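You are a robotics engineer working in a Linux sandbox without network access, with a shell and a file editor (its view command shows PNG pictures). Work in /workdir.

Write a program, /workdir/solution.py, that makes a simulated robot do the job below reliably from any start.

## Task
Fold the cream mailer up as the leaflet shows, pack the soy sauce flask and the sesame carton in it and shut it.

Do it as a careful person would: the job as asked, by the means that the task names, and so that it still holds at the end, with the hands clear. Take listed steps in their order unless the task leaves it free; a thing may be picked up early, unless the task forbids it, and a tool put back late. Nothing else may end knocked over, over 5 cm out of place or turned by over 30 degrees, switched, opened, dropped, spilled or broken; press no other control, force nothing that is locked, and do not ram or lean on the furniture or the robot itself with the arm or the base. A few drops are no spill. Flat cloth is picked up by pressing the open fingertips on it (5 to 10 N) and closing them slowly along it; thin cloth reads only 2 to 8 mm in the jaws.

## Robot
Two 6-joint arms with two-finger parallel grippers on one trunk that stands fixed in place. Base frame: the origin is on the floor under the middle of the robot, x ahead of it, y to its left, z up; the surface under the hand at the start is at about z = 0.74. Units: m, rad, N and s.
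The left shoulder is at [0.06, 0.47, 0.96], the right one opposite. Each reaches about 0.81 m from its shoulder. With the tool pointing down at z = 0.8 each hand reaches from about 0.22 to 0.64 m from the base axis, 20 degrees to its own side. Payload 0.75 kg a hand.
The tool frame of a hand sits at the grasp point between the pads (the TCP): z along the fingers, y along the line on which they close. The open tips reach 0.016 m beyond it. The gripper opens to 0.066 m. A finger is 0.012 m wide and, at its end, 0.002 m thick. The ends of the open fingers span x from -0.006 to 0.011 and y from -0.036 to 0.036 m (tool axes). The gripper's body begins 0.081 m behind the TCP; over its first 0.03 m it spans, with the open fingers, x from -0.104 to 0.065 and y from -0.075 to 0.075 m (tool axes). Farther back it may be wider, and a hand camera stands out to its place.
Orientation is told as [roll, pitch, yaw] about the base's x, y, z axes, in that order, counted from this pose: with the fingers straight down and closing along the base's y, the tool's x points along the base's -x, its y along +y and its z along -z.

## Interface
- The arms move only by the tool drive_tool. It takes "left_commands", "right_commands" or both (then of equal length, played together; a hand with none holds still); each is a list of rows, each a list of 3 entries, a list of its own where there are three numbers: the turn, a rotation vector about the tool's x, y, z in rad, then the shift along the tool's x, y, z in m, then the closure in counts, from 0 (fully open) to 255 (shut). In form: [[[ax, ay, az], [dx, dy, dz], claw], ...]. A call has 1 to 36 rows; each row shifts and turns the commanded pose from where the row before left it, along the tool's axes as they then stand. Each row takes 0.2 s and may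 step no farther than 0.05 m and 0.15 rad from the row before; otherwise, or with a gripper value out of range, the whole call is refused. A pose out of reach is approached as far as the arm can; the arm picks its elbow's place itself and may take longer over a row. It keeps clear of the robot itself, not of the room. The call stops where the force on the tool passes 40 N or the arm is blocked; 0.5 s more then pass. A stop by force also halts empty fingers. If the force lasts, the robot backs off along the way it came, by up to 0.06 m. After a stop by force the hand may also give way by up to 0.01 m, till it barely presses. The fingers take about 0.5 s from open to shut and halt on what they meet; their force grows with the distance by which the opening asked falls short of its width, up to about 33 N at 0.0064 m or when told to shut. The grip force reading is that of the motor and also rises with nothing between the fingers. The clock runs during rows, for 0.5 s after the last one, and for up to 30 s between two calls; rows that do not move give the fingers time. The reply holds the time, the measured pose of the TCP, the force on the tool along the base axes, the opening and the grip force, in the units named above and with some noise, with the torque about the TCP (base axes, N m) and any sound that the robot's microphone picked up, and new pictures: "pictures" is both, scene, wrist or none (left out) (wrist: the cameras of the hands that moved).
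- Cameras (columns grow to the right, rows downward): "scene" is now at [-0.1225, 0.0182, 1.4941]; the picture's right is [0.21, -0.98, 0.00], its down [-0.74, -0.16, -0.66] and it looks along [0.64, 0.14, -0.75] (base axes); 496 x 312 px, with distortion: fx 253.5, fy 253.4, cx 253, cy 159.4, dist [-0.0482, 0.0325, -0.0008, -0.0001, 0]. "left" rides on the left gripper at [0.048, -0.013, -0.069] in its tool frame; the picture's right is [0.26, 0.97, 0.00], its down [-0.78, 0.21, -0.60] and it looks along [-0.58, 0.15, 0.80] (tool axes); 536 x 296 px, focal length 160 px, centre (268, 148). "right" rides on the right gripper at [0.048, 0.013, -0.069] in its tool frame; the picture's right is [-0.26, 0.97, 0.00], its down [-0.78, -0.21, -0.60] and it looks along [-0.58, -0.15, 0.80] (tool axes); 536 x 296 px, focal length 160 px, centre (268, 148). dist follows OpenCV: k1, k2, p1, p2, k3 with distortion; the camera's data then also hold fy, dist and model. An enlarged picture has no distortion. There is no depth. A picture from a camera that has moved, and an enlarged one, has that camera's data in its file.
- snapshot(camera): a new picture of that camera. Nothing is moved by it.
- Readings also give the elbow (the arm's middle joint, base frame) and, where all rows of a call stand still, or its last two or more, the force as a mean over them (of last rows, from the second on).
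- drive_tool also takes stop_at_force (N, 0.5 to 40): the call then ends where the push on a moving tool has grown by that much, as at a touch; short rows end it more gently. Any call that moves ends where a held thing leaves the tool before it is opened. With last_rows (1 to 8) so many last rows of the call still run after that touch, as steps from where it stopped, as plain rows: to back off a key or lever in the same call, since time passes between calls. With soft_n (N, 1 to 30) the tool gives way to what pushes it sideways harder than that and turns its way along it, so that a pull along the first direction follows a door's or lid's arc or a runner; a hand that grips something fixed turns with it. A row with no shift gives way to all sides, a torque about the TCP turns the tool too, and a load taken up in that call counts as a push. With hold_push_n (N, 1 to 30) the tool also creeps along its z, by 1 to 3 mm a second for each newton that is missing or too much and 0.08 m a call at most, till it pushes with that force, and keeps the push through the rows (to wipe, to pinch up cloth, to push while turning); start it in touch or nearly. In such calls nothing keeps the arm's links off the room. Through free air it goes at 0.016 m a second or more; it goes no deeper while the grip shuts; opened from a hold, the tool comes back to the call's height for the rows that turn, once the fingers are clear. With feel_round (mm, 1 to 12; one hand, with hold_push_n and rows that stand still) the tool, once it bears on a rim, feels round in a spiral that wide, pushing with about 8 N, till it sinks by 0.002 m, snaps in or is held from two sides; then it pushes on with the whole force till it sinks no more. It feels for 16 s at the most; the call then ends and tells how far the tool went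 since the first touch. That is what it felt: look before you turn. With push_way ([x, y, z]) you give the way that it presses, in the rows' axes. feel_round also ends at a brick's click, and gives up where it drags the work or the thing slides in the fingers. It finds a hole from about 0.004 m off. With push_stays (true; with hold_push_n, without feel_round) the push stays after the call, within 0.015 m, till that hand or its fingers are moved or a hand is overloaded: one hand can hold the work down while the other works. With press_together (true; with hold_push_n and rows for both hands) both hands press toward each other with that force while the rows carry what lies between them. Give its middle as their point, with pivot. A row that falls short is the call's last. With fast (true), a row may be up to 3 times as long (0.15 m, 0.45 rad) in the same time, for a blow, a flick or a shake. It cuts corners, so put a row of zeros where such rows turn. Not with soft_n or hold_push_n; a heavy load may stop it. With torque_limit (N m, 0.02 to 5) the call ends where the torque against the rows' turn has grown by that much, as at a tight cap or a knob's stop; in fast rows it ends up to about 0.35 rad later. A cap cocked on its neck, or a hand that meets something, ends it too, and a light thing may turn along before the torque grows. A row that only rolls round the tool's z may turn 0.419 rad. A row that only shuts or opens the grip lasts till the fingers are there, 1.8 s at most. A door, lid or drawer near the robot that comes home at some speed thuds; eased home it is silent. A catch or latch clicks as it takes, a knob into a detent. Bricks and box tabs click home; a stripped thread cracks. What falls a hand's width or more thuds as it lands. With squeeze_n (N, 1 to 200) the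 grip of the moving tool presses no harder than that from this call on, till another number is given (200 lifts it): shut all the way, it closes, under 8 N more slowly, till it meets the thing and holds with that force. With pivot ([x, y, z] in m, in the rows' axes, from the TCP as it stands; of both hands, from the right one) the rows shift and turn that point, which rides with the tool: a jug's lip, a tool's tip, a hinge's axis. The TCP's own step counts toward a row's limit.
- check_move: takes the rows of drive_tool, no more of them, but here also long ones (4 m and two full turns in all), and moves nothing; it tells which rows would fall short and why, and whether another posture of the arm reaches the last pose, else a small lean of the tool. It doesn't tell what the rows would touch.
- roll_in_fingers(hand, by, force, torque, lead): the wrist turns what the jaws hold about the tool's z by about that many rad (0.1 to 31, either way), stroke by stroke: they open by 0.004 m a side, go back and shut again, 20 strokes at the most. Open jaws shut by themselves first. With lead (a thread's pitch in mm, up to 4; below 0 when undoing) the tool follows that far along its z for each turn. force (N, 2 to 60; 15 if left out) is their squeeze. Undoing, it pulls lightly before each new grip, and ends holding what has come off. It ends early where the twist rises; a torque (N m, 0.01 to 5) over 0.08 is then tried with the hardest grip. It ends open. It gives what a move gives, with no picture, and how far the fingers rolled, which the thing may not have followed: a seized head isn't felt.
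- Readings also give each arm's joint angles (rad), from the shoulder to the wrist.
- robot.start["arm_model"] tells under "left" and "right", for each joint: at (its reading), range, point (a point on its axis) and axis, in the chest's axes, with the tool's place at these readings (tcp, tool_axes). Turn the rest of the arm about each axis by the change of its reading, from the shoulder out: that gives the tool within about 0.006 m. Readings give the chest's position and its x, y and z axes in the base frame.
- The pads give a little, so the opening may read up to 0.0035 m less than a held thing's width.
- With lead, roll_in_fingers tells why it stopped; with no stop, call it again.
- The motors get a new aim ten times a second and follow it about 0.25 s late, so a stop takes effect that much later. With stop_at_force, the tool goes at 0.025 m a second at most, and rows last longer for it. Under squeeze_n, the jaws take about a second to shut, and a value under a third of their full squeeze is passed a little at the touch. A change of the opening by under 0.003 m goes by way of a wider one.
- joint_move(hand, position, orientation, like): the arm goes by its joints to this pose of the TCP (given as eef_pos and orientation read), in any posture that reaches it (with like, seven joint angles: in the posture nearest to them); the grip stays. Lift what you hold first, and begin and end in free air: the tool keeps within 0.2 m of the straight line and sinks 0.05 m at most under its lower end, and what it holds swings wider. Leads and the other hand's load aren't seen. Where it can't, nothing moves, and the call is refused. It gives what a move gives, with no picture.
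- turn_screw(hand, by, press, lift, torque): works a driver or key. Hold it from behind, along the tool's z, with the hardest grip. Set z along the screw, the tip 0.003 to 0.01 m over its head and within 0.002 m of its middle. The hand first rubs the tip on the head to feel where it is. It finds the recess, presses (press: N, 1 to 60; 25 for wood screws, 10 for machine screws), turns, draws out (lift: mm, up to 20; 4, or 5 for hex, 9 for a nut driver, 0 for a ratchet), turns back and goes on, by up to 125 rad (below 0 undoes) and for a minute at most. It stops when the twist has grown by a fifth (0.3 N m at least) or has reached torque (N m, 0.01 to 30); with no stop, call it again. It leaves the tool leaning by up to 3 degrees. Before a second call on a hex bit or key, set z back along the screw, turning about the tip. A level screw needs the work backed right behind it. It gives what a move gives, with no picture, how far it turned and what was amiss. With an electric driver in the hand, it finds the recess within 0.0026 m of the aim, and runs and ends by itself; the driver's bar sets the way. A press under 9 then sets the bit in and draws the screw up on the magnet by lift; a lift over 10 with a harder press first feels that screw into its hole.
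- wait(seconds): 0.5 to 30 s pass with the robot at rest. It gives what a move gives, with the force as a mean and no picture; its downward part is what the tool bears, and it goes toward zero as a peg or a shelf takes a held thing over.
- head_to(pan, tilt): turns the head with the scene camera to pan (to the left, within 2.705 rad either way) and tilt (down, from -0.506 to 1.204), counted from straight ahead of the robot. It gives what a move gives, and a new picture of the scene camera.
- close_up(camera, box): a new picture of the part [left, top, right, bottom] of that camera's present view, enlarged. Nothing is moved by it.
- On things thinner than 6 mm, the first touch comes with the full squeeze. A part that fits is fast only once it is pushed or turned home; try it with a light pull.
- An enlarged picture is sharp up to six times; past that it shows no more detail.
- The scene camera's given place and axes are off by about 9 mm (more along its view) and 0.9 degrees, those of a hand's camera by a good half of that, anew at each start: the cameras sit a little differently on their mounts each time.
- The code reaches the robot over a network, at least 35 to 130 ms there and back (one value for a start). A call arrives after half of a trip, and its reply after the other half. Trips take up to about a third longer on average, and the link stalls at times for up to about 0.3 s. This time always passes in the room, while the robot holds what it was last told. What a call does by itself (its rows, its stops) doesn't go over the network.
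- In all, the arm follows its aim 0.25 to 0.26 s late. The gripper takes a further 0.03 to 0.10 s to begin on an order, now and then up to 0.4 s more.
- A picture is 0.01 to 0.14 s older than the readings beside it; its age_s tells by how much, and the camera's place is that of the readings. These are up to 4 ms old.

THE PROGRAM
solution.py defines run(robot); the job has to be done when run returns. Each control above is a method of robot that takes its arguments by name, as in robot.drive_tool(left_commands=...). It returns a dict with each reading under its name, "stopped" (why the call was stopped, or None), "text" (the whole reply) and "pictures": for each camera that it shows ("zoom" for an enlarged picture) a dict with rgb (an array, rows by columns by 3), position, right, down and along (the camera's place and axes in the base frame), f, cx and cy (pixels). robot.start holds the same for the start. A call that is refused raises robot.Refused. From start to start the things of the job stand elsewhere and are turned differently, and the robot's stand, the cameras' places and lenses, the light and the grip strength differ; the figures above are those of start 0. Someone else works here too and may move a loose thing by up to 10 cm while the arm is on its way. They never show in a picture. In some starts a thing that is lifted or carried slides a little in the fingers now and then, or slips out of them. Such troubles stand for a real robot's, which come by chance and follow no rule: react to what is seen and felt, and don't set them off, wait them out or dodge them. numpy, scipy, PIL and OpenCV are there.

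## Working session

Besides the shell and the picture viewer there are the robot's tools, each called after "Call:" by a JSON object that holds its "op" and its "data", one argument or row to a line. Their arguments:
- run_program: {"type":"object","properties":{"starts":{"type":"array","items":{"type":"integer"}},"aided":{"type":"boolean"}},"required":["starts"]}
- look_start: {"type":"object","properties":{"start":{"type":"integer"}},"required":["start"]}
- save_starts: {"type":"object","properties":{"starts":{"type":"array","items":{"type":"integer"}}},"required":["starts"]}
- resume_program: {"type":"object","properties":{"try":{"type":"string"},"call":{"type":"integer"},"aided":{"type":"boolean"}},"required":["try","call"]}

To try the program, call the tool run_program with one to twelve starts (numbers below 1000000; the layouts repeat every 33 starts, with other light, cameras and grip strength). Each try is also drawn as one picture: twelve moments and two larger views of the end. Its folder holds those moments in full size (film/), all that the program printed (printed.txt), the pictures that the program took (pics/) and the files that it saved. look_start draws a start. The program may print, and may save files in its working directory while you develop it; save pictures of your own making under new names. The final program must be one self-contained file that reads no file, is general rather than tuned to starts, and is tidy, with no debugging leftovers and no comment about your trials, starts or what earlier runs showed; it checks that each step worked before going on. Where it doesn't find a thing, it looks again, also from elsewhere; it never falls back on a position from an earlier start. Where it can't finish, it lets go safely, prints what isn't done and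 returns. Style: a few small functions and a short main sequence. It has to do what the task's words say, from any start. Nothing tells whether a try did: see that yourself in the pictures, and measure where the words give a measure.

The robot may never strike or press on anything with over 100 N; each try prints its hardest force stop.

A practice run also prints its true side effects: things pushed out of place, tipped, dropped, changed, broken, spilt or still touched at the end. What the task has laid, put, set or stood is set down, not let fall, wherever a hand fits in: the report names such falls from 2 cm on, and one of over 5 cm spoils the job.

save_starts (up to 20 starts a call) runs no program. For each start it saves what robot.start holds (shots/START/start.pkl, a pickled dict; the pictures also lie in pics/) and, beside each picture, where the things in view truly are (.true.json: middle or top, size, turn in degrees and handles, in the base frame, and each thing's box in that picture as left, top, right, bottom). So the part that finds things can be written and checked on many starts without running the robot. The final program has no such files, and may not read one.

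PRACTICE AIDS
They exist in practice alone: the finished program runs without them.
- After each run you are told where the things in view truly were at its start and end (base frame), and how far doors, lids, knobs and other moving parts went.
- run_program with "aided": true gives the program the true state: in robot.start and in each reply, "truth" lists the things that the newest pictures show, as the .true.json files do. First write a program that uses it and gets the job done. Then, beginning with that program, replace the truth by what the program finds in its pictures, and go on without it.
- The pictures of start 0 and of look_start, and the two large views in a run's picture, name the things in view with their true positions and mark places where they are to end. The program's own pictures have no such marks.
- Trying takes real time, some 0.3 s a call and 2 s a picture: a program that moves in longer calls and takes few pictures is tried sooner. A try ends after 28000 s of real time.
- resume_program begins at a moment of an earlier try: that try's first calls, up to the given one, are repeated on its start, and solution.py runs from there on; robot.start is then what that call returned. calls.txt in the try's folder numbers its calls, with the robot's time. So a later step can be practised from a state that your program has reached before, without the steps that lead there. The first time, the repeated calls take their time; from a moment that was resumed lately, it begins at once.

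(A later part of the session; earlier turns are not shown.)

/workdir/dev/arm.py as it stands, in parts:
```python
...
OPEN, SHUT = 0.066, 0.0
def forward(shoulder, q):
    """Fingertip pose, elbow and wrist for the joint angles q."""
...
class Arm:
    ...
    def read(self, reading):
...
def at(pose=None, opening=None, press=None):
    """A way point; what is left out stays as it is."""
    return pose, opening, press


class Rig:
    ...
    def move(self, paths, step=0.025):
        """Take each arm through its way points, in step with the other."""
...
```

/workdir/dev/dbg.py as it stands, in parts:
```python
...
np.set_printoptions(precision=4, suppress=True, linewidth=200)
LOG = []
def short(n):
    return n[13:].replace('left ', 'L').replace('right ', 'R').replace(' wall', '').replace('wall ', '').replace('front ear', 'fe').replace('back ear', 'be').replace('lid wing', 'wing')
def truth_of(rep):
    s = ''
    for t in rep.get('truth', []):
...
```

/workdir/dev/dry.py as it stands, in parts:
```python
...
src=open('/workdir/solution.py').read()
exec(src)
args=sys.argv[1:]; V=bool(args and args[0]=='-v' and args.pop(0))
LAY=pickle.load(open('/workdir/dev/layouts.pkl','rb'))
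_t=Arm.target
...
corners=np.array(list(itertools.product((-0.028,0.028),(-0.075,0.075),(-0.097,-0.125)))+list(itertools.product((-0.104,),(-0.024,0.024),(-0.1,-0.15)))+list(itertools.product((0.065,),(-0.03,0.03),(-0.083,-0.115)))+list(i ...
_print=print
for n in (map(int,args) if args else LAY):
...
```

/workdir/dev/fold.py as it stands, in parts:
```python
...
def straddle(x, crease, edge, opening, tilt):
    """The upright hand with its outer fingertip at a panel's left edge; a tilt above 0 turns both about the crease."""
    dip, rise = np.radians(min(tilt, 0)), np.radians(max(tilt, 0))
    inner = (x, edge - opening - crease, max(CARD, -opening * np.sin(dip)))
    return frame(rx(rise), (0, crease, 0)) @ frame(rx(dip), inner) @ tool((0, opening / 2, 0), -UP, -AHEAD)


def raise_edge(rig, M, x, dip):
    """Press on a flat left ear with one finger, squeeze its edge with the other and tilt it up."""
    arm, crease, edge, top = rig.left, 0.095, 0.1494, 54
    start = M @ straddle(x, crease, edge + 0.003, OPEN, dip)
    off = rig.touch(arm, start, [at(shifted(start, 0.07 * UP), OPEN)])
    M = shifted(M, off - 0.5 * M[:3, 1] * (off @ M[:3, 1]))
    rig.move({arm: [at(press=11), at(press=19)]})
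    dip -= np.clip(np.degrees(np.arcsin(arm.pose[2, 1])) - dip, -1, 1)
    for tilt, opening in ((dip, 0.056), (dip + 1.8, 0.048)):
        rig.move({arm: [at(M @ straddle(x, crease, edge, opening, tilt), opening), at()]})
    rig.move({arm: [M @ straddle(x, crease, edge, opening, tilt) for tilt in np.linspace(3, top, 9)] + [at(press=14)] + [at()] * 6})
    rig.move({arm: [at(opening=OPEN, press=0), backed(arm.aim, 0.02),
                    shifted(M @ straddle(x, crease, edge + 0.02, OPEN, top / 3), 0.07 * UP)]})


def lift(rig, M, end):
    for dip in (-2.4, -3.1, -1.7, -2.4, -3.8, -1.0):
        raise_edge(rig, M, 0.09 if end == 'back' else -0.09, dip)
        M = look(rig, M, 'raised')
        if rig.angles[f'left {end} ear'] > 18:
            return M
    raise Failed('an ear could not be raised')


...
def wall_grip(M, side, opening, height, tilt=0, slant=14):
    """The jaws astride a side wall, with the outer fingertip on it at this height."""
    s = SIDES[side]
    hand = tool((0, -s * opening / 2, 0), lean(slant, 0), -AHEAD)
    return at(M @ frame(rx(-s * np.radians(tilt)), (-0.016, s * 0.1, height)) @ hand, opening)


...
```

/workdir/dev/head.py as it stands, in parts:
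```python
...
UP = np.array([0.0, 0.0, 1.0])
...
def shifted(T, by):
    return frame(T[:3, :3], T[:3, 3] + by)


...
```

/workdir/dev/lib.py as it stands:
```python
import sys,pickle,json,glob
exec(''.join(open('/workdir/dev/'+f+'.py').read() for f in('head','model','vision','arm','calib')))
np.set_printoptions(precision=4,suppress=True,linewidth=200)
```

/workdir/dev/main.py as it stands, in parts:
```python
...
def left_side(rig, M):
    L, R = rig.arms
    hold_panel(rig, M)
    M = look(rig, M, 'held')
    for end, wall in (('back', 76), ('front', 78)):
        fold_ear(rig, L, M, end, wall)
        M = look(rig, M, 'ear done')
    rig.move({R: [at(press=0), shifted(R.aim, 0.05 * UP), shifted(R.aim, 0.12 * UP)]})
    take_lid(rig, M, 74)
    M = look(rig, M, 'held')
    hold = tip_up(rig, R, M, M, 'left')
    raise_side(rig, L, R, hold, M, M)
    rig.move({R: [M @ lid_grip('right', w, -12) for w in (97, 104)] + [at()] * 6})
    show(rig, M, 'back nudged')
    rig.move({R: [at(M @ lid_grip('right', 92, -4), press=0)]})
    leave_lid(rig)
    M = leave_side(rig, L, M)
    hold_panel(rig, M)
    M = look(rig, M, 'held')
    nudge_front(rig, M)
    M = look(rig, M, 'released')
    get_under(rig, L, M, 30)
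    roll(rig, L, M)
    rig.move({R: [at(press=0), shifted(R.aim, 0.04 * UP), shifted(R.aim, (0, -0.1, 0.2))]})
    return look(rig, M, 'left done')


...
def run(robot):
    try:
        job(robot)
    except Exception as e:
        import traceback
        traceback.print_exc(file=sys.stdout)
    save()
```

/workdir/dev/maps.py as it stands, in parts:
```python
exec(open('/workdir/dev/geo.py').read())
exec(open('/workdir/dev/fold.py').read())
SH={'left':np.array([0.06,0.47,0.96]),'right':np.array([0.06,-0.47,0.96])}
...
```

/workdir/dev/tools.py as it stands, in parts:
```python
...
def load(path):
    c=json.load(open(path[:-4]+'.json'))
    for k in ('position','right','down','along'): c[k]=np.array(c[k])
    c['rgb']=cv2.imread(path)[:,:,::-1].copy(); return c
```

```bash
cd /workdir; cat > /tmp/d.py <<'E'
import pickle,sys,numpy as np
np.set_printoptions(precision=1,suppress=True,linewidth=200)
exec(open('/workdir/dev/lib.py').read())
run=sys.argv[1]; a,b=int(sys.argv[2]),int(sys.argv[3]); side=sys.argv[4] if len(sys.argv)>4 else 'left'
D=[d for d in pickle.load(open(run+'/data.pkl','rb')) if d[0]==side]
sh=np.array([0.06,0.47 if side=='left' else -0.47,0.96])
for i,d in enumerate(D):
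    if a<=i<b:
        n,c,q,f,tq,press,lead=d[:7]
        T=forward(sh,q)[0]; C=forward(sh,c)[0]
        print(i,'q',np.degrees(q),'c-q',np.degrees(c-q),'tip',T[:3,3]*1000,'cmd-tip',(C-T)[:3,3]*1000,'f',f,'press',press)
E
python3 /tmp/d.py runs/055_start4 18 30;  python3 /tmp/d.py runs/055_start0 18 26; python3 /tmp/d.py runs/055_start2 18 26; python3 /tmp/d.py runs/055_start3 18 32; tail -8 runs/055_start4/calls.txt | cut -c1-200
```

```text
18 q [-17.8988  15.5012 110.1278   2.0277  54.7854 -34.3228] c-q [-0.2056 -0.2049 -0.7473  0.0058 -0.3197 -0.6762] tip [423.4366 359.1742 842.8071] cmd-tip [ 5.9468 -3.3855  4.5863] f [-4.2  1.6  0.5] press 0.0
19 q [-17.1742  28.2885 114.6766  -1.1926  36.3322 -30.8835] c-q [ 0.0647  0.1499 -0.1438 -0.165  -0.3286 -0.0152] tip [420.3308 355.8531 740.8024] cmd-tip [ 1.7591 -0.4548 -0.5058] f [-1.9  0.4  7.8] press 2.0
20 q [-17.1673  28.0494 115.2178  -1.2565  35.4122 -30.7535] c-q [ 0.0741  1.0587  0.3296 -0.1139  0.267  -0.0912] tip [420.394  355.7964 740.7056] cmd-tip [-7.351   2.4914 -7.9452] f [ 5.9 -0.8 18.3] press 19.0
21 q [-17.1508  28.0736 115.1921  -0.8768  35.608  -31.2764] c-q [ 0.1023  0.9563  0.4037  0.3169  0.6119 -0.3811] tip [420.0593 356.8708 740.6037] cmd-tip [-8.4569  4.0055 -7.4808] f [ 3.  -0.9 16. ] press 19.0
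22 q [-16.9522  27.9959 115.2199  -0.6917  35.9233 -31.5176] c-q [-0.6432  1.0477 -0.0079  2.6518  1.6067 -2.5559] tip [419.4974 358.8213 741.0022] cmd-tip [-8.979   4.7338 -6.6763] f [-0.3  0.7  3.1] press 19.0
18 q [-30.6149  17.5385 107.4057   4.4896  54.3281 -59.4351] c-q [-0.0565 -0.1853 -0.7885  0.0057 -0.3116 -0.2013] tip [407.9127 280.0605 841.034 ] cmd-tip [ 5.6827 -3.8671  4.7991] f [-3.9  2.2  0.7] press 0.0
19 q [-30.0654  29.5285 112.2421   2.4466  35.5865 -57.0855] c-q [ 0.1242  0.2931 -0.1403 -0.2743 -0.3063  0.3854] tip [404.8434 276.571  740.6223] cmd-tip [ 1.0641 -0.3576 -1.507 ] f [-2.5  0.3 11. ] press 2.0
20 q [-29.9772  29.5144 112.2996   2.1693  35.5074 -56.7758] c-q [ 0.0369  0.9292  0.6848 -0.0419 -0.2295  0.085 ] tip [404.728  276.6285 740.5216] cmd-tip [-7.0347  4.21   -8.5827] f [ 3.8 -2.3 21.4] press 19.0
21 q [-29.7777  29.4176 112.6253   1.9826  35.2125 -56.5451] c-q [-0.0689  0.8853  0.5822  0.1438 -0.0087 -0.0494] tip [404.2273 277.9944 740.1218] cmd-tip [-7.0451  3.8549 -7.9416] f [-2.3  1.7 24.3] press 19.0
22 q [-30.3253  29.3839 112.2685   4.1937  36.592  -59.2628] c-q [0.0468 1.0149 0.3768 0.1542 0.8597 0.44  ] tip [403.1926 280.1444 741.5234] cmd-tip [-8.3211  5.8555 -8.0936] f [-0.8 -0.6 16.6] press 19.0
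23 q [-41.5439  63.2809  56.9725  24.6842 109.5455 -72.2466] c-q [ 0.0097  0.4709 -0.0606 -0.3276 -0.8185  0.6384] tip [414.5491 269.2571 767.3626] cmd-tip [-0.0296 -0.7401 -5.8523] f [-3.9  4.5 17. ] press 14.0
24 q [-34.7462  27.3258  97.1439  13.9624  70.864  -67.5679] c-q [ 0.1638 -1.7776  0.1131 -0.0549 -0.2478  0.2579] tip [403.8098 291.3643 826.3378] cmd-tip [ 3.7464 -1.5681 11.316 ] f [ 6.  -4.2 -2.3] press 0.0
25 q [  -5.7901   45.3369   99.8426  -50.0216   71.8697 -162.2768] c-q [ 0.1882 -0.6738 -0.2529 -0.2916  0.1    -0.4305] tip [399.0736 277.7299 751.9341] cmd-tip [ 4.9928 -0.0752  5.3959] f [-4.1  0.5  3.4] press 0.0
18 q [-22.3731  13.8986 112.8504  -0.9521  55.5623 -47.8089] c-q [-0.25   -0.0246 -1.127   0.1133  0.0208 -0.6335] tip [393.2209 329.6424 841.9145] cmd-tip [ 6.6194 -4.0871  4.7891] f [-5.9  2.4  1.4] press 0.0
19 q [-21.8491  27.0652 117.0436  -4.0742  36.5217 -44.7681] c-q [ 0.0586  0.0866  0.0106 -0.0224 -0.2209 -0.198 ] tip [393.8029 326.3303 741.5151] cmd-tip [ 0.5335  0.1848 -0.5888] f [-0.4  0.1  9.3] press 2.0
20 q [-21.9361  26.9891 117.2228  -3.7457  36.2083 -45.2239] c-q [ 0.1264  0.9483  0.5352 -0.306  -0.1663  0.2577] tip [393.8757 326.565  741.4122] cmd-tip [-6.7236  2.8612 -7.5119] f [-1.3 -0.4 22. ] press 19.0
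21 q [-21.8232  26.9157 117.3814  -4.0272  35.9655 -44.8803] c-q [ 0.1579  0.8636  0.6368 -0.039  -0.0219  0.0728] tip [393.9041 326.7076 741.4137] cmd-tip [-7.4338  3.9425 -7.2809] f [-0.7  0.6 24. ] press 19.0
22 q [-22.4102  26.8479 117.0347  -1.6367  37.3491 -48.31  ] c-q [0.2683 0.9884 0.4779 0.1571 0.7203 0.882 ] tip [392.1793 328.9736 742.806 ] cmd-tip [-8.8297  5.7448 -7.4074] f [ 1.6 -2.1 15. ] press 19.0
23 q [-35.6315  57.4054  68.8463  20.7343 105.6267 -66.1714] c-q [ 0.0594  0.6721 -0.3108 -0.215  -0.3906  0.7398] tip [399.527  317.123  771.7275] cmd-tip [-0.063  -0.2179 -5.2085] f [-4.5  1.7 16.7] press 14.0
24 q [-27.372   23.5044 103.4298   9.5927  70.8117 -57.918 ] c-q [ 0.0488 -1.6435  0.1175 -0.0072 -0.2066 -0.1961] tip [386.4398 339.22   827.9302] cmd-tip [ 3.2875 -1.4394  9.4886] f [ 5.7 -4.1 -1.6] press 0.0
25 q [   2.4673   44.0289  101.2452  -52.247    77.6503 -154.228 ] c-q [-0.0186 -0.1458 -0.6001 -0.3128 -0.2417 -0.2738] tip [409.3218 318.299  776.3362] cmd-tip [ 5.5319 -0.4213  1.7303] f [-5.2 -0.6  3. ] press 0.0
18 q [-29.4984  19.5951 103.9066  -1.1798  56.8778 -19.2296] c-q [-0.0443 -0.0706 -1.016   0.0318 -0.1147  0.1752] tip [411.0733 267.1113 841.4027] cmd-tip [ 6.2389 -3.7756  4.9829] f [-4.9  3.   0.6] press 0.0
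19 q [-28.5739  31.7261 107.4485  -5.2323  40.6458 -14.6046] c-q [ 0.0832  0.15    0.0944  0.0563 -0.4424 -0.3206] tip [410.1183 264.7256 741.5285] cmd-tip [ 0.7247  0.5637 -1.3906] f [-0.5  0.7 16.7] press 2.0
20 q [-28.5742  31.6677 107.5969  -5.1969  40.4388 -14.7342] c-q [-0.0042  0.9733  0.5227  0.1211 -0.1686 -0.286 ] tip [410.0515 264.9194 741.4281] cmd-tip [-6.2067  3.731  -8.5993] f [-3.4  1.5 20.5] press 19.0
21 q [-28.581   31.6426 107.6193  -5.1966  40.4409 -14.7413] c-q [ 0.2052  0.8918  0.6239  0.8717  0.0203 -0.2706] tip [409.9515 264.9194 741.5281] cmd-tip [-5.7637  7.1697 -8.4406] f [-1.5 -1.4 19.3] press 19.0
22 q [-29.2023  31.5799 107.3742  -2.2605  41.1514 -17.708 ] c-q [ 0.2576  0.9093  0.6403  0.5404  0.3355 -0.2882] tip [410.377  267.7489 742.5054] cmd-tip [-7.0229  7.4584 -8.4731] f [ 2.2 -2.  19. ] press 19.0
23 q [-50.1355  53.6252  78.6286  36.8676  90.3006 -54.1984] c-q [ 0.0737  0.0821 -0.0454 -0.5267 -0.6597 -0.187 ] tip [404.2114 259.7071 761.2821] cmd-tip [-0.2974 -1.3594 -3.0093] f [-1.   1.  11.3] press 14.0
24 q [-36.4981  25.6773  99.7786  16.7826  64.4852 -34.953 ] c-q [ 0.1238 -1.7421  0.0728 -0.4415 -0.1805  0.3014] tip [411.4462 279.8823 824.8412] cmd-tip [ 2.6323 -2.7657 11.3436] f [ 6.3 -3.2 -3. ] press 0.0
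25 q [-28.849   31.9481 106.8885  -6.1693  40.6744 -14.2972] c-q [ 0.1126  0.1958  0.0785 -0.0261 -0.3615  0.1258] tip [411.1187 259.3306 742.0403] cmd-tip [ 0.4441  0.7284 -1.6588] f [-1.4  1.1 12.5] press 2.0
26 q [-28.8211  31.9207 106.9733  -6.155   40.5639 -14.2722] c-q [-0.0027  0.9991  0.4781  0.0907 -0.0853 -0.0073] tip [411.1344 259.6278 741.9401] cmd-tip [-6.2687  3.7088 -8.7082] f [-1.  -0.2 20. ] press 19.0
27 q [-28.3733  31.9654 107.0001  -5.5877  40.6368 -14.884 ] c-q [-0.231   0.9144  0.586   0.2382 -0.2032  0.6617] tip [412.7484 263.9368 741.4329] cmd-tip [-7.0074  2.6699 -8.478 ] f [ 0.4  0.4 22.5] press 19.0
28 q [-29.0226  31.8996 106.7976  -3.3004  41.1233 -17.1525] c-q [-0.1464  0.9171  0.5602  0.5688  0.4821 -0.06  ] tip [412.7614 264.9396 742.3116] cmd-tip [-8.3914  5.0262 -8.3536] f [-0.3 -0.3 16.7] press 19.0
29 q [-50.1967  54.0738  77.2477  36.9571  90.8329 -54.4903] c-q [-0.2207  0.2278 -0.0668 -0.6968 -0.4961  0.5327] tip [407.3739 255.6763 762.3526] cmd-tip [-2.4779 -2.6273 -3.8316] f [-3.7  3.1 14.1] press 14.0
30 q [-36.9683  26.2687  98.7036  16.5796  65.0124 -35.1348] c-q [ 0.0947 -1.7989  0.1176 -0.3613 -0.1805  0.4198] tip [412.5483 274.4668 824.9364] cmd-tip [ 2.57   -2.6822 11.7418] f [ 5.9 -4.7 -1.9] press 0.0
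31 q [ -13.5122   59.4893   66.486   -36.1921  100.1657 -157.5326] c-q [ 0.1549 -0.6028 -0.4005 -0.3578 -0.2235 -0.1688] tip [419.6454 254.6363 768.4731] cmd-tip [ 5.2652 -1.3264  5.0986] f [-8.7  1.8  2.2] press 0.0
38 56.3 s close_up
39 56.4 s snapshot
40 58.5 s joint_move
41 58.6 s close_up
42 61.0 s drive_tool
43 62.2 s drive_tool
44 63.7 s drive_tool
45 64.5 s drive_tool
```

```bash
cd /workdir; python3 - <<'E'
s=open('/workdir/dev/fold.py').read()
s=s.replace('''        raise_edge(rig, M, 0.09 if end == 'back' else -0.09, dip)
''','''        try:
            raise_edge(rig, M, 0.09 if end == 'back' else -0.09, dip)
        except Stopped:
            rig.move({rig.left: [at(opening=OPEN), shifted(rig.left.aim, 0.08 * UP)]})
''')
s=s.replace('''    for tilt, opening in ((dip, 0.056), (dip + 1.8, 0.048)):
        rig.move({arm: [at(M @ straddle(x, crease, edge, opening, tilt), opening), at()]})
''','''    rig.move({arm: [at(M @ straddle(x, crease, edge, opening, tilt), opening)
                    for tilt, opening in ((dip, 0.0625), (dip, 0.059), (dip, 0.056), (dip, 0.056), (dip + 0.9, 0.052), (dip + 1.8, 0.048), (dip + 1.8, 0.048))]})
    opening = 0.048
''')
open('/workdir/dev/fold.py','w').write(s)
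s=open('/workdir/dev/main.py').read()
s=s.replace('''    rig.move({R: [at(press=0), shifted(R.aim, 0.04 * UP), shifted(R.aim, (0, -0.1, 0.2))]})
''','''    rig.move({L: [wall_grip(M, 'left', 0.0125, 0.026), at(opening=SHUT), at(), at()]})
    rig.move({R: [at(press=0), shifted(R.aim, 0.04 * UP), shifted(R.aim, (0, -0.1, 0.2))]})
''')
s=s.replace('''        traceback.print_exc(file=sys.stdout)
''','''        print(traceback.format_exc())
        say('FAILED', LOG[-1]['label'] if LOG else '', repr(e)[:100], [f.name for f in traceback.extract_tb(e.__traceback__)][2:])
''')
open('/workdir/dev/main.py','w').write(s)
s=open('/workdir/dev/dbg.py').read()
s=s.replace("LOG = []\n","""LOG = []
say = print
def print(*a):
    with open('log.txt', 'a') as f: say(*a, file=f)
""",1)
open('/workdir/dev/dbg.py','w').write(s)
s=open('/workdir/dev/dry.py').read()
s=s.replace("_print=print","_print=say")
s=s.replace("exec(src)\n","exec(src)\nprint=say\n")
open('/workdir/dev/dry.py','w').write(s)
E
cat > p.sh <<'E'
#!/bin/bash
r=${1:-$(ls -td runs/* | head -1)}
cut -c1-300 $r/log.txt | grep -vE '^(left|right) \[' | sed -E -e 's/ (Lfe|Rfe|Lbe|Rbe|Louter|Router)=(89|90)//g' -e 's/STOP stopped in row ([0-9]+) \((.)[a-z]* hand\): the (held|force).*/STOP \2\1 \3/' -e 's/stops so far.*//' -e 's/  +/ /g' -e 's/\[ /[/g' | awk '{ if ($0 ~ /^[0-9]+ [a-z0-9]/ && $0 ~ /\|/) printf "\n%s", $0; else printf " >> %s", $0 }'; echo
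E
./build.sh fold.py pack.py plan.py dbg.py main.py; python3 dev/dry.py 1 4 7
```

```text
== layout 1
   time 377
== layout 4
   time 373
== layout 7
   time 392
```

Call:
{"op": "run_program", "data": {
  "starts": [4,5,6,7,8,10],
  "aided": true
}}

```text
start 4: the program ran to its end; ended at 468 s after 276 calls; force stops 0; side effects: none; picture: runs/056_start4/film.png
truly, at the start (base frame, m): cream mailer middle [0.374, 0.215, 0.741], turned -72.0 degrees; soy sauce flask middle [0.468, -0.222, 0.759], turned -159.0 degrees; cream mailer inside top [0.378, 0.216, 0.743], turned -72.0 degrees; sesame carton middle [0.387, -0.251, 0.758], turned -166.0 degrees; cream mailer right inner wall middle [0.439, 0.021, 0.741], turned to 0.0 degrees (shut 90.0, open 0.0); yellow board middle [0.427, -0.233, 0.744], turned -162.0 degrees; cream mailer right front ear middle [0.326, 0.071, 0.741], turned to -0.0 degrees (shut 90.0, open 0.0); cream mailer right wall top middle [0.428, 0.055, 0.741], turned to 0.0 degrees (shut 90.0, open 0.0); cream mailer front wall middle [0.287, 0.186, 0.741], turned to 0.0 degrees (shut 90.0, open 0.0); cream mailer right outer wall middle [0.416, 0.09, 0.741], turned to -0.0 degrees (shut 90.0, open 0.0); cream mailer left outer wall middle [0.333, 0.34, 0.741], turned to -0.0 degrees (shut 90.0, open 0.0); cream mailer back wall middle [0.462, 0.244, 0.741], turned to -0.0 degrees (shut 90.0, open 0.0); cream mailer left front ear middle [0.249, 0.301, 0.741], turned to -0.0 degrees (shut 90.0, open 0.0); cream mailer left wall top middle [0.321, 0.375, 0.741], turned to 0.0 degrees (shut 90.0, open 0.0); cream mailer left back ear middle [0.422, 0.359, 0.741], turned to 0.0 degrees (shut 90.0, open 0.0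); cream mailer right back ear middle [0.499, 0.129, 0.741], turned to 0.0 degrees (shut 90.0, open 0.0)
truly, at the end (base frame, m): cream mailer middle [0.329, 0.116, 0.741], turned -74.0 degrees; soy sauce flask middle [0.331, 0.12, 0.754], turned -166.0 degrees; cream mailer inside top [0.333, 0.118, 0.743], turned -74.0 degrees; cream mailer left wall top middle [0.303, 0.208, 0.809], turned to 83.5 degrees (shut 90.0, open 0.0); cream mailer left outer wall middle [0.302, 0.211, 0.775], turned to 89.6 degrees (shut 90.0, open 0.0); cream mailer left inner wall middle [0.304, 0.204, 0.776], turned to 95.8 degrees (shut 90.0, open 0.0); cream mailer left lid wing middle [0.307, 0.196, 0.782], turned to 101.1 degrees (shut 90.0, open 0.0); cream mailer left front ear middle [0.269, 0.198, 0.776], turned to 89.5 degrees (shut 90.0, open 0.0); yellow board middle [0.427, -0.233, 0.744], turned -162.0 degrees; cream mailer lid middle [0.33, 0.117, 0.806], turned to 91.2 degrees (shut 90.0, open 0.0); cream mailer back wall middle [0.385, 0.133, 0.775], turned to 91.1 degrees (shut 90.0, open 0.0); cream mailer tuck flap middle [0.275, 0.101, 0.774], turned to 88.4 degrees (shut 90.0, open 0.0); cream mailer front wall middle [0.27, 0.099, 0.775], turned to 85.6 degrees (shut 90.0, open 0.0)
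truly, parts that move: cream mailer right inner wall turns from 90 (shut) to 0 (open) degrees: 0 at the start, 0 to 109.5 on the way, 96.2 at the end; cream mailer right front ear turns from 90 (shut) to 0 (open) degrees: -0 at the start, -22.5 to 150.9 on the way, 89.5 at the end; cream mailer right wall top turns from 90 (shut) to 0 (open) degrees: 0 at the start, -0.5 to 99 on the way, 83.2 at the end; cream mailer front wall turns from 90 (shut) to 0 (open) degrees: 0 at the start, 0 to 146.1 on the way, 85.6 at the end; cream mailer right outer wall turns from 90 (shut) to 0 (open) degrees: -0 at the start, -3.4 to 90.4 on the way, 89.6 at the end; cream mailer left outer wall turns from 90 (shut) to 0 (open) degrees: -0 at the start, -0.3 to 90.4 on the way, 89.6 at the end; cream mailer back wall turns from 90 (shut) to 0 (open) degrees: -0 at the start, -0 to 146 on the way, 91.1 at the end; cream mailer left front ear turns from 90 (shut) to 0 (open) degrees: -0 at the start, -21.5 to 156.3 on the way, 89.5 at the end

start 5: the program ran to its end; ended at 477 s after 269 calls; force stops 0; side effects: none; picture: runs/056_start5/film.png
truly, at the start (base frame, m): cream mailer middle [0.373, 0.225, 0.741], turned -75.0 degrees; soy sauce flask middle [0.447, -0.108, 0.759], turned -126.0 degrees; cream mailer inside top [0.376, 0.226, 0.743], turned -75.0 degrees; sesame carton middle [0.395, -0.178, 0.758], turned -133.0 degrees; yellow board middle [0.419, -0.14, 0.744], turned -129.0 degrees; cream mailer right inner wall middle [0.427, 0.027, 0.741], turned to 0.0 degrees (shut 90.0, open 0.0); cream mailer right wall top middle [0.417, 0.062, 0.741], turned to 0.0 degrees (shut 90.0, open 0.0); cream mailer right front ear middle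 [0.317, 0.084, 0.741], turned to -0.0 degrees (shut 90.0, open 0.0); cream mailer right outer wall middle [0.407, 0.098, 0.741], turned to -0.0 degrees (shut 90.0, open 0.0); cream mailer front wall middle [0.284, 0.201, 0.741], turned to 0.0 degrees (shut 90.0, open 0.0); cream mailer back wall middle [0.462, 0.25, 0.741], turned to -0.0 degrees (shut 90.0, open 0.0); cream mailer left outer wall middle [0.338, 0.352, 0.741], turned to -0.0 degrees (shut 90.0, open 0.0); cream mailer left front ear middle [0.253, 0.318, 0.741], turned to -0.0 degrees (shut 90.0, open 0.0); cream mailer right back ear middle [0.493, 0.132, 0.741], turned to 0.0 degrees (shut 90.0, open 0.0); cream mailer left back ear middle [0.428, 0.366, 0.741], turned to 0.0 degrees (shut 90.0, open 0.0); cream mailer left wall top middle [0.328, 0.388, 0.741], turned to 0.0 degrees (shut 90.0, open 0.0)
truly, at the end (base frame, m): cream mailer middle [0.339, 0.116, 0.741], turned -75.0 degrees; soy sauce flask middle [0.339, 0.119, 0.754], turned 15.0 degrees; cream mailer inside top [0.343, 0.117, 0.743], turned -75.0 degrees; cream mailer left wall top middle [0.315, 0.208, 0.809], turned to 82.9 degrees (shut 90.0, open 0.0); cream mailer left outer wall middle [0.314, 0.211, 0.775], turned to 89.6 degrees (shut 90.0, open 0.0); cream mailer left inner wall middle [0.316, 0.204, 0.776], turned to 96.4 degrees (shut 90.0, open 0.0); cream mailer left lid wing middle [0.32, 0.196, 0.782], turned to 101.3 degrees (shut 90.0, open 0.0); cream mailer left front ear middle [0.281, 0.199, 0.776], turned to 89.5 degrees (shut 90.0, open 0.0); cream mailer lid middle [0.34, 0.116, 0.806], turned to 91.9 degrees (shut 90.0, open 0.0); yellow board middle [0.404, -0.169, 0.744], turned -115.0 degrees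; cream mailer back wall middle [0.396, 0.131, 0.775], turned to 90.4 degrees (shut 90.0, open 0.0); cream mailer tuck flap middle [0.285, 0.102, 0.774], turned to 87.5 degrees (shut 90.0, open 0.0); cream mailer front wall middle [0.279, 0.1, 0.775], turned to 84.6 degrees (shut 90.0, open 0.0)
truly, parts that move: cream mailer right inner wall turns from 90 (shut) to 0 (open) degrees: 0 at the start, 0 to 109.5 on the way, 98.3 at the end; cream mailer right wall top turns from 90 (shut) to 0 (open) degrees: 0 at the start, -0.5 to 97.8 on the way, 81 at the end; cream mailer right front ear turns from 90 (shut) to 0 (open) degrees: -0 at the start, -18.9 to 144.2 on the way, 89.5 at the end; cream mailer right outer wall turns from 90 (shut) to 0 (open) degrees: -0 at the start, -1 to 90.4 on the way, 89.6 at the end; cream mailer front wall turns from 90 (shut) to 0 (open) degrees: 0 at the start, -0.4 to 144.7 on the way, 84.6 at the end; cream mailer back wall turns from 90 (shut) to 0 (open) degrees: -0 at the start, -0 to 145 on the way, 90.4 at the end; cream mailer left outer wall turns from 90 (shut) to 0 (open) degrees: -0 at the start, -0 to 90.4 on the way, 89.6 at the end; cream mailer left front ear turns from 90 (shut) to 0 (open) degrees: -0 at the start, -18.1 to 164.1 on the way, 89.5 at the end

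start 6: the program ran to its end; ended at 499 s after 269 calls; force stops 0; side effects: none; picture: runs/056_start6/film.png
truly, at the start (base frame, m): cream mailer middle [0.353, 0.266, 0.741], turned -65.0 degrees; soy sauce flask middle [0.357, -0.133, 0.759], turned -113.0 degrees; cream mailer inside top [0.357, 0.268, 0.743], turned -65.0 degrees; sesame carton middle [0.323, -0.212, 0.758], turned -120.0 degrees; cream mailer back wall middle [0.437, 0.305, 0.741], turned to -0.0 degrees (shut 90.0, open 0.0); cream mailer left back ear middle [0.384, 0.414, 0.741], turned to 0.0 degrees (shut 90.0, open 0.0); cream mailer left outer wall middle [0.297, 0.385, 0.741], turned to -0.0 degrees (shut 90.0, open 0.0); cream mailer left wall top middle [0.282, 0.419, 0.741], turned to 0.0 degrees (shut 90.0, open 0.0); cream mailer lid middle [0.52, 0.344, 0.741], turned to -0.0 degrees (shut 90.0, open 0.0); cream mailer left lid wing middle [0.472, 0.445, 0.741], turned to 0.0 degrees (shut 90.0, open 0.0); cream mailer front wall middle [0.27, 0.227, 0.741], turned to 0.0 degrees (shut 90.0, open 0.0); cream mailer left front ear middle [0.219, 0.337, 0.741], turned to -0.0 degrees (shut 90.0, open 0.0); cream mailer left inner wall middle [0.266, 0.452, 0.741], turned to 0.0 degrees (shut 90.0, open 0.0); cream mailer right back ear middle [0.487, 0.195, 0.741], turned to 0.0 degrees (shut 90.0, open 0.0); cream mailer right front ear middle [0.322, 0.117, 0.741], turned to -0.0 degrees (shut 90.0, open 0.0); yellow board middle [0.338, -0.17, 0.744], turned -116.0 degrees
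truly, at the end (base frame, m): cream mailer middle [0.326, 0.118, 0.741], turned -74.0 degrees; cream mailer left wall top middle [0.299, 0.21, 0.809], turned to 83.3 degrees (shut 90.0, open 0.0); cream mailer left outer wall middle [0.298, 0.213, 0.775], turned to 89.6 degrees (shut 90.0, open 0.0); cream mailer left inner wall middle [0.3, 0.206, 0.776], turned to 96.0 degrees (shut 90.0, open 0.0); cream mailer left lid wing middle [0.303, 0.197, 0.782], turned to 101.3 degrees (shut 90.0, open 0.0); cream mailer left front ear middle [0.265, 0.199, 0.776], turned to 89.5 degrees (shut 90.0, open 0.0); yellow board middle [0.338, -0.17, 0.744], turned -116.0 degrees; cream mailer lid middle [0.326, 0.118, 0.806], turned to 91.2 degrees (shut 90.0, open 0.0); cream mailer back wall middle [0.382, 0.135, 0.775], turned to 91.1 degrees (shut 90.0, open 0.0); cream mailer tuck flap middle [0.272, 0.102, 0.774], turned to 88.4 degrees (shut 90.0, open 0.0); cream mailer front wall middle [0.267, 0.101, 0.775], turned to 85.1 degrees (shut 90.0, open 0.0)
truly, parts that move: cream mailer back wall turns from 90 (shut) to 0 (open) degrees: -0 at the start, -0.2 to 147.7 on the way, 91.1 at the end; cream mailer left back ear turns from 90 (shut) to 0 (open) degrees: 0 at the start, -27.3 to 151.7 on the way, 89.5 at the end; cream mailer left outer wall turns from 90 (shut) to 0 (open) degrees: -0 at the start, -1 to 90.2 on the way, 89.6 at the end; cream mailer left wall top turns from 90 (shut) to 0 (open) degrees: 0 at the start, -0.1 to 98.7 on the way, 83.3 at the end; cream mailer lid turns from 90 (shut) to 0 (open) degrees: -0 at the start, -2.2 to 91.2 on the way, 91.2 at the end; cream mailer left lid wing turns from 90 (shut) to 0 (open) degrees: 0 at the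 start, -18.9 to 172 on the way, 101.3 at the end; cream mailer front wall turns from 90 (shut) to 0 (open) degrees: 0 at the start, 0 to 146.8 on the way, 85.1 at the end; cream mailer left front ear turns from 90 (shut) to 0 (open) degrees: -0 at the start, -23.1 to 157.6 on the way, 89.5 at the end

start 7: the program ran to its end; ended at 476 s after 270 calls; force stops 0; side effects: none; picture: runs/056_start7/film.png
truly, at the start (base frame, m): cream mailer middle [0.321, 0.211, 0.741], turned -107.0 degrees; soy sauce flask middle [0.392, -0.279, 0.759], turned -145.0 degrees; cream mailer inside top [0.325, 0.21, 0.743], turned -107.0 degrees; sesame carton middle [0.32, -0.327, 0.758], turned -152.0 degrees; cream mailer right outer wall middle [0.281, 0.085, 0.741], turned to -0.0 degrees (shut 90.0, open 0.0); cream mailer back wall middle [0.409, 0.184, 0.741], turned to -0.0 degrees (shut 90.0, open 0.0); cream mailer front wall middle [0.233, 0.239, 0.741], turned to 0.0 degrees (shut 90.0, open 0.0); cream mailer right back ear middle [0.372, 0.068, 0.741], turned to 0.0 degrees (shut 90.0, open 0.0); cream mailer right inner wall middle [0.26, 0.016, 0.741], turned to 0.0 degrees (shut 90.0, open 0.0); cream mailer right wall top middle [0.27, 0.05, 0.741], turned to 0.0 degrees (shut 90.0, open 0.0); cream mailer right front ear middle [0.198, 0.123, 0.741], turned to -0.0 degrees (shut 90.0, open 0.0); cream mailer left outer wall middle [0.36, 0.337, 0.741], turned to -0.0 degrees (shut 90.0, open 0.0); cream mailer lid middle [0.496, 0.157, 0.741], turned to -0.0 degrees (shut 90.0, open 0.0); cream mailer left back ear middle [0.444, 0.3, 0.741], turned to 0.0 degrees (shut 90.0, open 0.0); cream mailer right lid wing middle [0.463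, 0.05, 0.741], turned to 0.0 degrees (shut 90.0, open 0.0); cream mailer left front ear middle [0.27, 0.354, 0.741], turned to -0.0 degrees (shut 90.0, open 0.0)
truly, at the end (base frame, m): cream mailer middle [0.33, 0.121, 0.741], turned -73.0 degrees; soy sauce flask middle [0.331, 0.12, 0.754], turned 14.0 degrees; sesame carton middle [0.334, 0.124, 0.775], turned -163.0 degrees; yellow board middle [0.355, -0.3, 0.744], turned -148.0 degrees; cream mailer left wall top middle [0.303, 0.212, 0.809], turned to 83.1 degrees (shut 90.0, open 0.0); cream mailer left outer wall middle [0.302, 0.215, 0.775], turned to 89.6 degrees (shut 90.0, open 0.0); cream mailer left back ear middle [0.333, 0.221, 0.773], turned to 89.5 degrees (shut 90.0, open 0.0); cream mailer left inner wall middle [0.304, 0.208, 0.776], turned to 96.2 degrees (shut 90.0, open 0.0); cream mailer left lid wing middle [0.307, 0.202, 0.781], turned to 94.0 degrees (shut 90.0, open 0.0); cream mailer left front ear middle [0.268, 0.201, 0.776], turned to 89.7 degrees (shut 90.0, open 0.0); cream mailer lid middle [0.33, 0.121, 0.806], turned to 91.2 degrees (shut 90.0, open 0.0); cream mailer back wall middle [0.386, 0.137, 0.775], turned to 91.1 degrees (shut 90.0, open 0.0); cream mailer tuck flap middle [0.276, 0.104, 0.774], turned to 88.3 degrees (shut 90.0, open 0.0); cream mailer front wall middle [0.27, 0.102, 0.775], turned to 83.7 degrees (shut 90.0, open 0.0); teal t-shirt middle [0.637, -0.335, 0.781]
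truly, parts that move: cream mailer right outer wall turns from 90 (shut) to 0 (open) degrees: -0 at the start, -4.2 to 90.4 on the way, 89.7 at the end; cream mailer back wall turns from 90 (shut) to 0 (open) degrees: -0 at the start, -0.3 to 147.1 on the way, 91.1 at the end; cream mailer front wall turns from 90 (shut) to 0 (open) degrees: 0 at the start, -0.1 to 146.3 on the way, 83.7 at the end; cream mailer right back ear turns from 90 (shut) to 0 (open) degrees: 0 at the start, -26.3 to 147.1 on the way, 89.5 at the end; cream mailer right inner wall turns from 90 (shut) to 0 (open) degrees: 0 at the start, 0 to 110.2 on the way, 99.3 at the end; cream mailer right wall top turns from 90 (shut) to 0 (open) degrees: 0 at the start, -0.5 to 87.8 on the way, 80 at the end; cream mailer right front ear turns from 90 (shut) to 0 (open) degrees: -0 at the start, -23.3 to 151.4 on the way, 89.5 at the end; cream mailer left outer wall turns from 90 (shut) to 0 (open) degrees: -0 at the start, -0 to 90.3 on the way, 89.6 at the end

start 8: the program ran to its end; ended at 466 s after 267 calls; force stops 0; side effects: none; picture: runs/056_start8/film.png
truly, at the start (base frame, m): cream mailer middle [0.331, 0.117, 0.741], turned -85.0 degrees; soy sauce flask middle [0.384, -0.302, 0.759], turned -20.0 degrees; cream mailer inside top [0.335, 0.118, 0.743], turned -85.0 degrees; sesame carton middle [0.464, -0.334, 0.758], turned -27.0 degrees; cream mailer right inner wall middle [0.347, -0.087, 0.741], turned to 0.0 degrees (shut 90.0, open 0.0); yellow board middle [0.422, -0.321, 0.744], turned -23.0 degrees; cream mailer right wall top middle [0.344, -0.051, 0.741], turned to 0.0 degrees (shut 90.0, open 0.0); cream mailer right outer wall middle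 [0.341, -0.014, 0.741], turned to -0.0 degrees (shut 90.0, open 0.0); cream mailer front wall middle [0.239, 0.11, 0.741], turned to 0.0 degrees (shut 90.0, open 0.0); cream mailer right front ear middle [0.25, -0.011, 0.741], turned to -0.0 degrees (shut 90.0, open 0.0); cream mailer right back ear middle [0.431, 0.004, 0.741], turned to 0.0 degrees (shut 90.0, open 0.0); cream mailer back wall middle [0.423, 0.125, 0.741], turned to -0.0 degrees (shut 90.0, open 0.0); cream mailer left front ear middle [0.23, 0.231, 0.741], turned to -0.0 degrees (shut 90.0, open 0.0); cream mailer right lid wing middle [0.523, 0.02, 0.741], turned to 0.0 degrees (shut 90.0, open 0.0); cream mailer left outer wall middle [0.32, 0.249, 0.741], turned to -0.0 degrees (shut 90.0, open 0.0); cream mailer left back ear middle [0.412, 0.245, 0.741], turned to 0.0 degrees (shut 90.0, open 0.0)
truly, at the end (base frame, m): cream mailer middle [0.336, 0.11, 0.741], turned -74.0 degrees; soy sauce flask middle [0.336, 0.111, 0.754], turned -166.0 degrees; cream mailer inside top [0.339, 0.111, 0.743], turned -74.0 degrees; sesame carton middle [0.34, 0.113, 0.775], turned -164.0 degrees; cream mailer left wall top middle [0.309, 0.201, 0.809], turned to 84.0 degrees (shut 90.0, open 0.0); yellow board middle [0.422, -0.321, 0.744], turned -23.0 degrees; cream mailer left outer wall middle [0.308, 0.204, 0.775], turned to 89.6 degrees (shut 90.0, open 0.0); cream mailer left inner wall middle [0.31, 0.198, 0.776], turned to 95.3 degrees (shut 90.0, open 0.0); cream mailer left lid wing middle [0.313, 0.192, 0.781], turned to 94.0 degrees (shut 90.0, open 0.0); cream mailer left front ear middle [0.275, 0.191, 0.776], turned to 89.5 degrees (shut 90.0, open 0.0); cream mailer lid middle [0.336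, 0.11, 0.806], turned to 91.2 degrees (shut 90.0, open 0.0); cream mailer back wall middle [0.392, 0.126, 0.775], turned to 91.1 degrees (shut 90.0, open 0.0); cream mailer tuck flap middle [0.281, 0.094, 0.774], turned to 88.4 degrees (shut 90.0, open 0.0); cream mailer front wall middle [0.276, 0.093, 0.775], turned to 85.5 degrees (shut 90.0, open 0.0)
truly, parts that move: cream mailer right inner wall turns from 90 (shut) to 0 (open) degrees: 0 at the start, 0 to 109.5 on the way, 96.5 at the end; cream mailer right wall top turns from 90 (shut) to 0 (open) degrees: 0 at the start, -0.5 to 99 on the way, 82.8 at the end; cream mailer right outer wall turns from 90 (shut) to 0 (open) degrees: -0 at the start, -2.9 to 90.4 on the way, 89.6 at the end; cream mailer front wall turns from 90 (shut) to 0 (open) degrees: 0 at the start, 0 to 146.7 on the way, 85.5 at the end; cream mailer right front ear turns from 90 (shut) to 0 (open) degrees: -0 at the start, -24.1 to 148 on the way, 89.5 at the end; cream mailer right back ear turns from 90 (shut) to 0 (open) degrees: 0 at the start, -26.4 to 150 on the way, 89.5 at the end; cream mailer back wall turns from 90 (shut) to 0 (open) degrees: -0 at the start, -0 to 147.1 on the way, 91.1 at the end; cream mailer left front ear turns from 90 (shut) to 0 (open) degrees: -0 at the start, -22.8 to 154.9 on the way, 89.5 at the end

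start 10: the program ran to its end; ended at 120 s after 65 calls; force stops 0; side effects: mailer left front ear is still touched; picture: runs/056_start10/film.png
truly, at the start (base frame, m): cream mailer middle [0.368, 0.177, 0.741], turned -80.0 degrees; soy sauce flask middle [0.444, -0.21, 0.759], turned -160.0 degrees; cream mailer inside top [0.372, 0.178, 0.743], turned -80.0 degrees; sesame carton middle [0.362, -0.239, 0.758], turned -167.0 degrees; cream mailer back wall middle [0.459, 0.193, 0.741], turned to -0.0 degrees (shut 90.0, open 0.0); cream mailer front wall middle [0.277, 0.161, 0.741], turned to 0.0 degrees (shut 90.0, open 0.0); cream mailer left outer wall middle [0.345, 0.307, 0.741], turned to -0.0 degrees (shut 90.0, open 0.0); cream mailer left back ear middle [0.436, 0.312, 0.741], turned to 0.0 degrees (shut 90.0, open 0.0); cream mailer left front ear middle [0.257, 0.281, 0.741], turned to -0.0 degrees (shut 90.0, open 0.0); cream mailer left wall top middle [0.338, 0.343, 0.741], turned to 0.0 degrees (shut 90.0, open 0.0); cream mailer right outer wall middle [0.391, 0.047, 0.741], turned to -0.0 degrees (shut 90.0, open 0.0); cream mailer right back ear middle [0.479, 0.073, 0.741], turned to 0.0 degrees (shut 90.0, open 0.0); cream mailer right front ear middle [0.299, 0.042, 0.741], turned to -0.0 degrees (shut 90.0, open 0.0); cream mailer lid middle [0.548, 0.209, 0.741], turned to -0.0 degrees (shut 90.0, open 0.0); cream mailer left inner wall middle [0.332, 0.379, 0.741], turned to 0.0 degrees (shut 90.0, open 0.0); cream mailer right wall top middle [0.397, 0.011, 0.741], turned to 0.0 degrees (shut 90.0, open 0.0)
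truly, at the end (base frame, m): cream mailer middle [0.438, 0.186, 0.742], turned -109.0 degrees; soy sauce flask middle [0.444, -0.21, 0.759], turned -160.0 degrees; cream mailer inside top [0.442, 0.185, 0.743], turned -109.0 degrees; sesame carton middle [0.362, -0.239, 0.758], turned -167.0 degrees; cream mailer left front ear middle [0.39, 0.33, 0.741], turned to -0.0 degrees (shut 90.0, open 0.0); cream mailer left outer wall middle [0.48, 0.312, 0.742], turned to 0.3 degrees (shut 90.0, open 0.0); cream mailer left wall top middle [0.492, 0.347, 0.742], turned to 0.7 degrees (shut 90.0, open 0.0); cream mailer left inner wall middle [0.503, 0.381, 0.743], turned to 0.8 degrees (shut 90.0, open 0.0); cream mailer front wall middle [0.351, 0.216, 0.742], turned to -0.0 degrees (shut 90.0, open 0.0); cream mailer left back ear middle [0.534, 0.282, 0.774], turned to 3.5 degrees (shut 90.0, open 0.0); cream mailer left lid wing middle [0.54, 0.27, 0.866], turned to 0.4 degrees (shut 90.0, open 0.0); cream mailer back wall middle [0.497, 0.167, 0.775], turned to 84.8 degrees (shut 90.0, open 0.0); cream mailer lid middle [0.505, 0.164, 0.865], turned to 0.1 degrees (shut 90.0, open 0.0); cream mailer right front ear middle [0.313, 0.101, 0.742], turned to 0.2 degrees (shut 90.0, open 0.0); cream mailer right outer wall middle [0.396, 0.061, 0.742], turned to 0.1 degrees (shut 90.0, open 0.0); cream mailer tuck flap middle [0.512, 0.162, 0.952], turned to 0.0 degrees (shut 90.0, open 0.0)
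truly, parts that move: cream mailer back wall turns from 90 (shut) to 0 (open) degrees: -0 at the start, -0.1 to 147 on the way, 84.8 at the end; cream mailer front wall turns from 90 (shut) to 0 (open) degrees: 0 at the start, 0 to 2.9 on the way, -0 at the end; cream mailer left outer wall turns from 90 (shut) to 0 (open) degrees: -0 at the start, -0 to 2.3 on the way, 0.3 at the end; cream mailer left back ear turns from 90 (shut) to 0 (open) degrees: 0 at the start, -24.9 to 56.7 on the way, 3.5 at the end; cream mailer left front ear turns from 90 (shut) to 0 (open) degrees: -0 at the start, -0 to 2.2 on the way, -0 at the end; cream mailer left wall top turns from 90 (shut) to 0 (open) degrees: 0 at the start, 0 to 4.2 on the way, 0.7 at the end; cream mailer right outer wall turns from 90 (shut) to 0 (open) degrees: -0 at the start, -0 to 0.2 on the way, 0.1 at the end; cream mailer right back ear turns from 90 (shut) to 0 (open) degrees: 0 at the start, -26.1 to 0.4 on the way, -12.1 at the end
FAILED released Refused('row 1 steps farther than a row can; nothing moved') ['end_walls', 'lift', 'raise_edge', 'move', 'play', 'call', '_answer']
```

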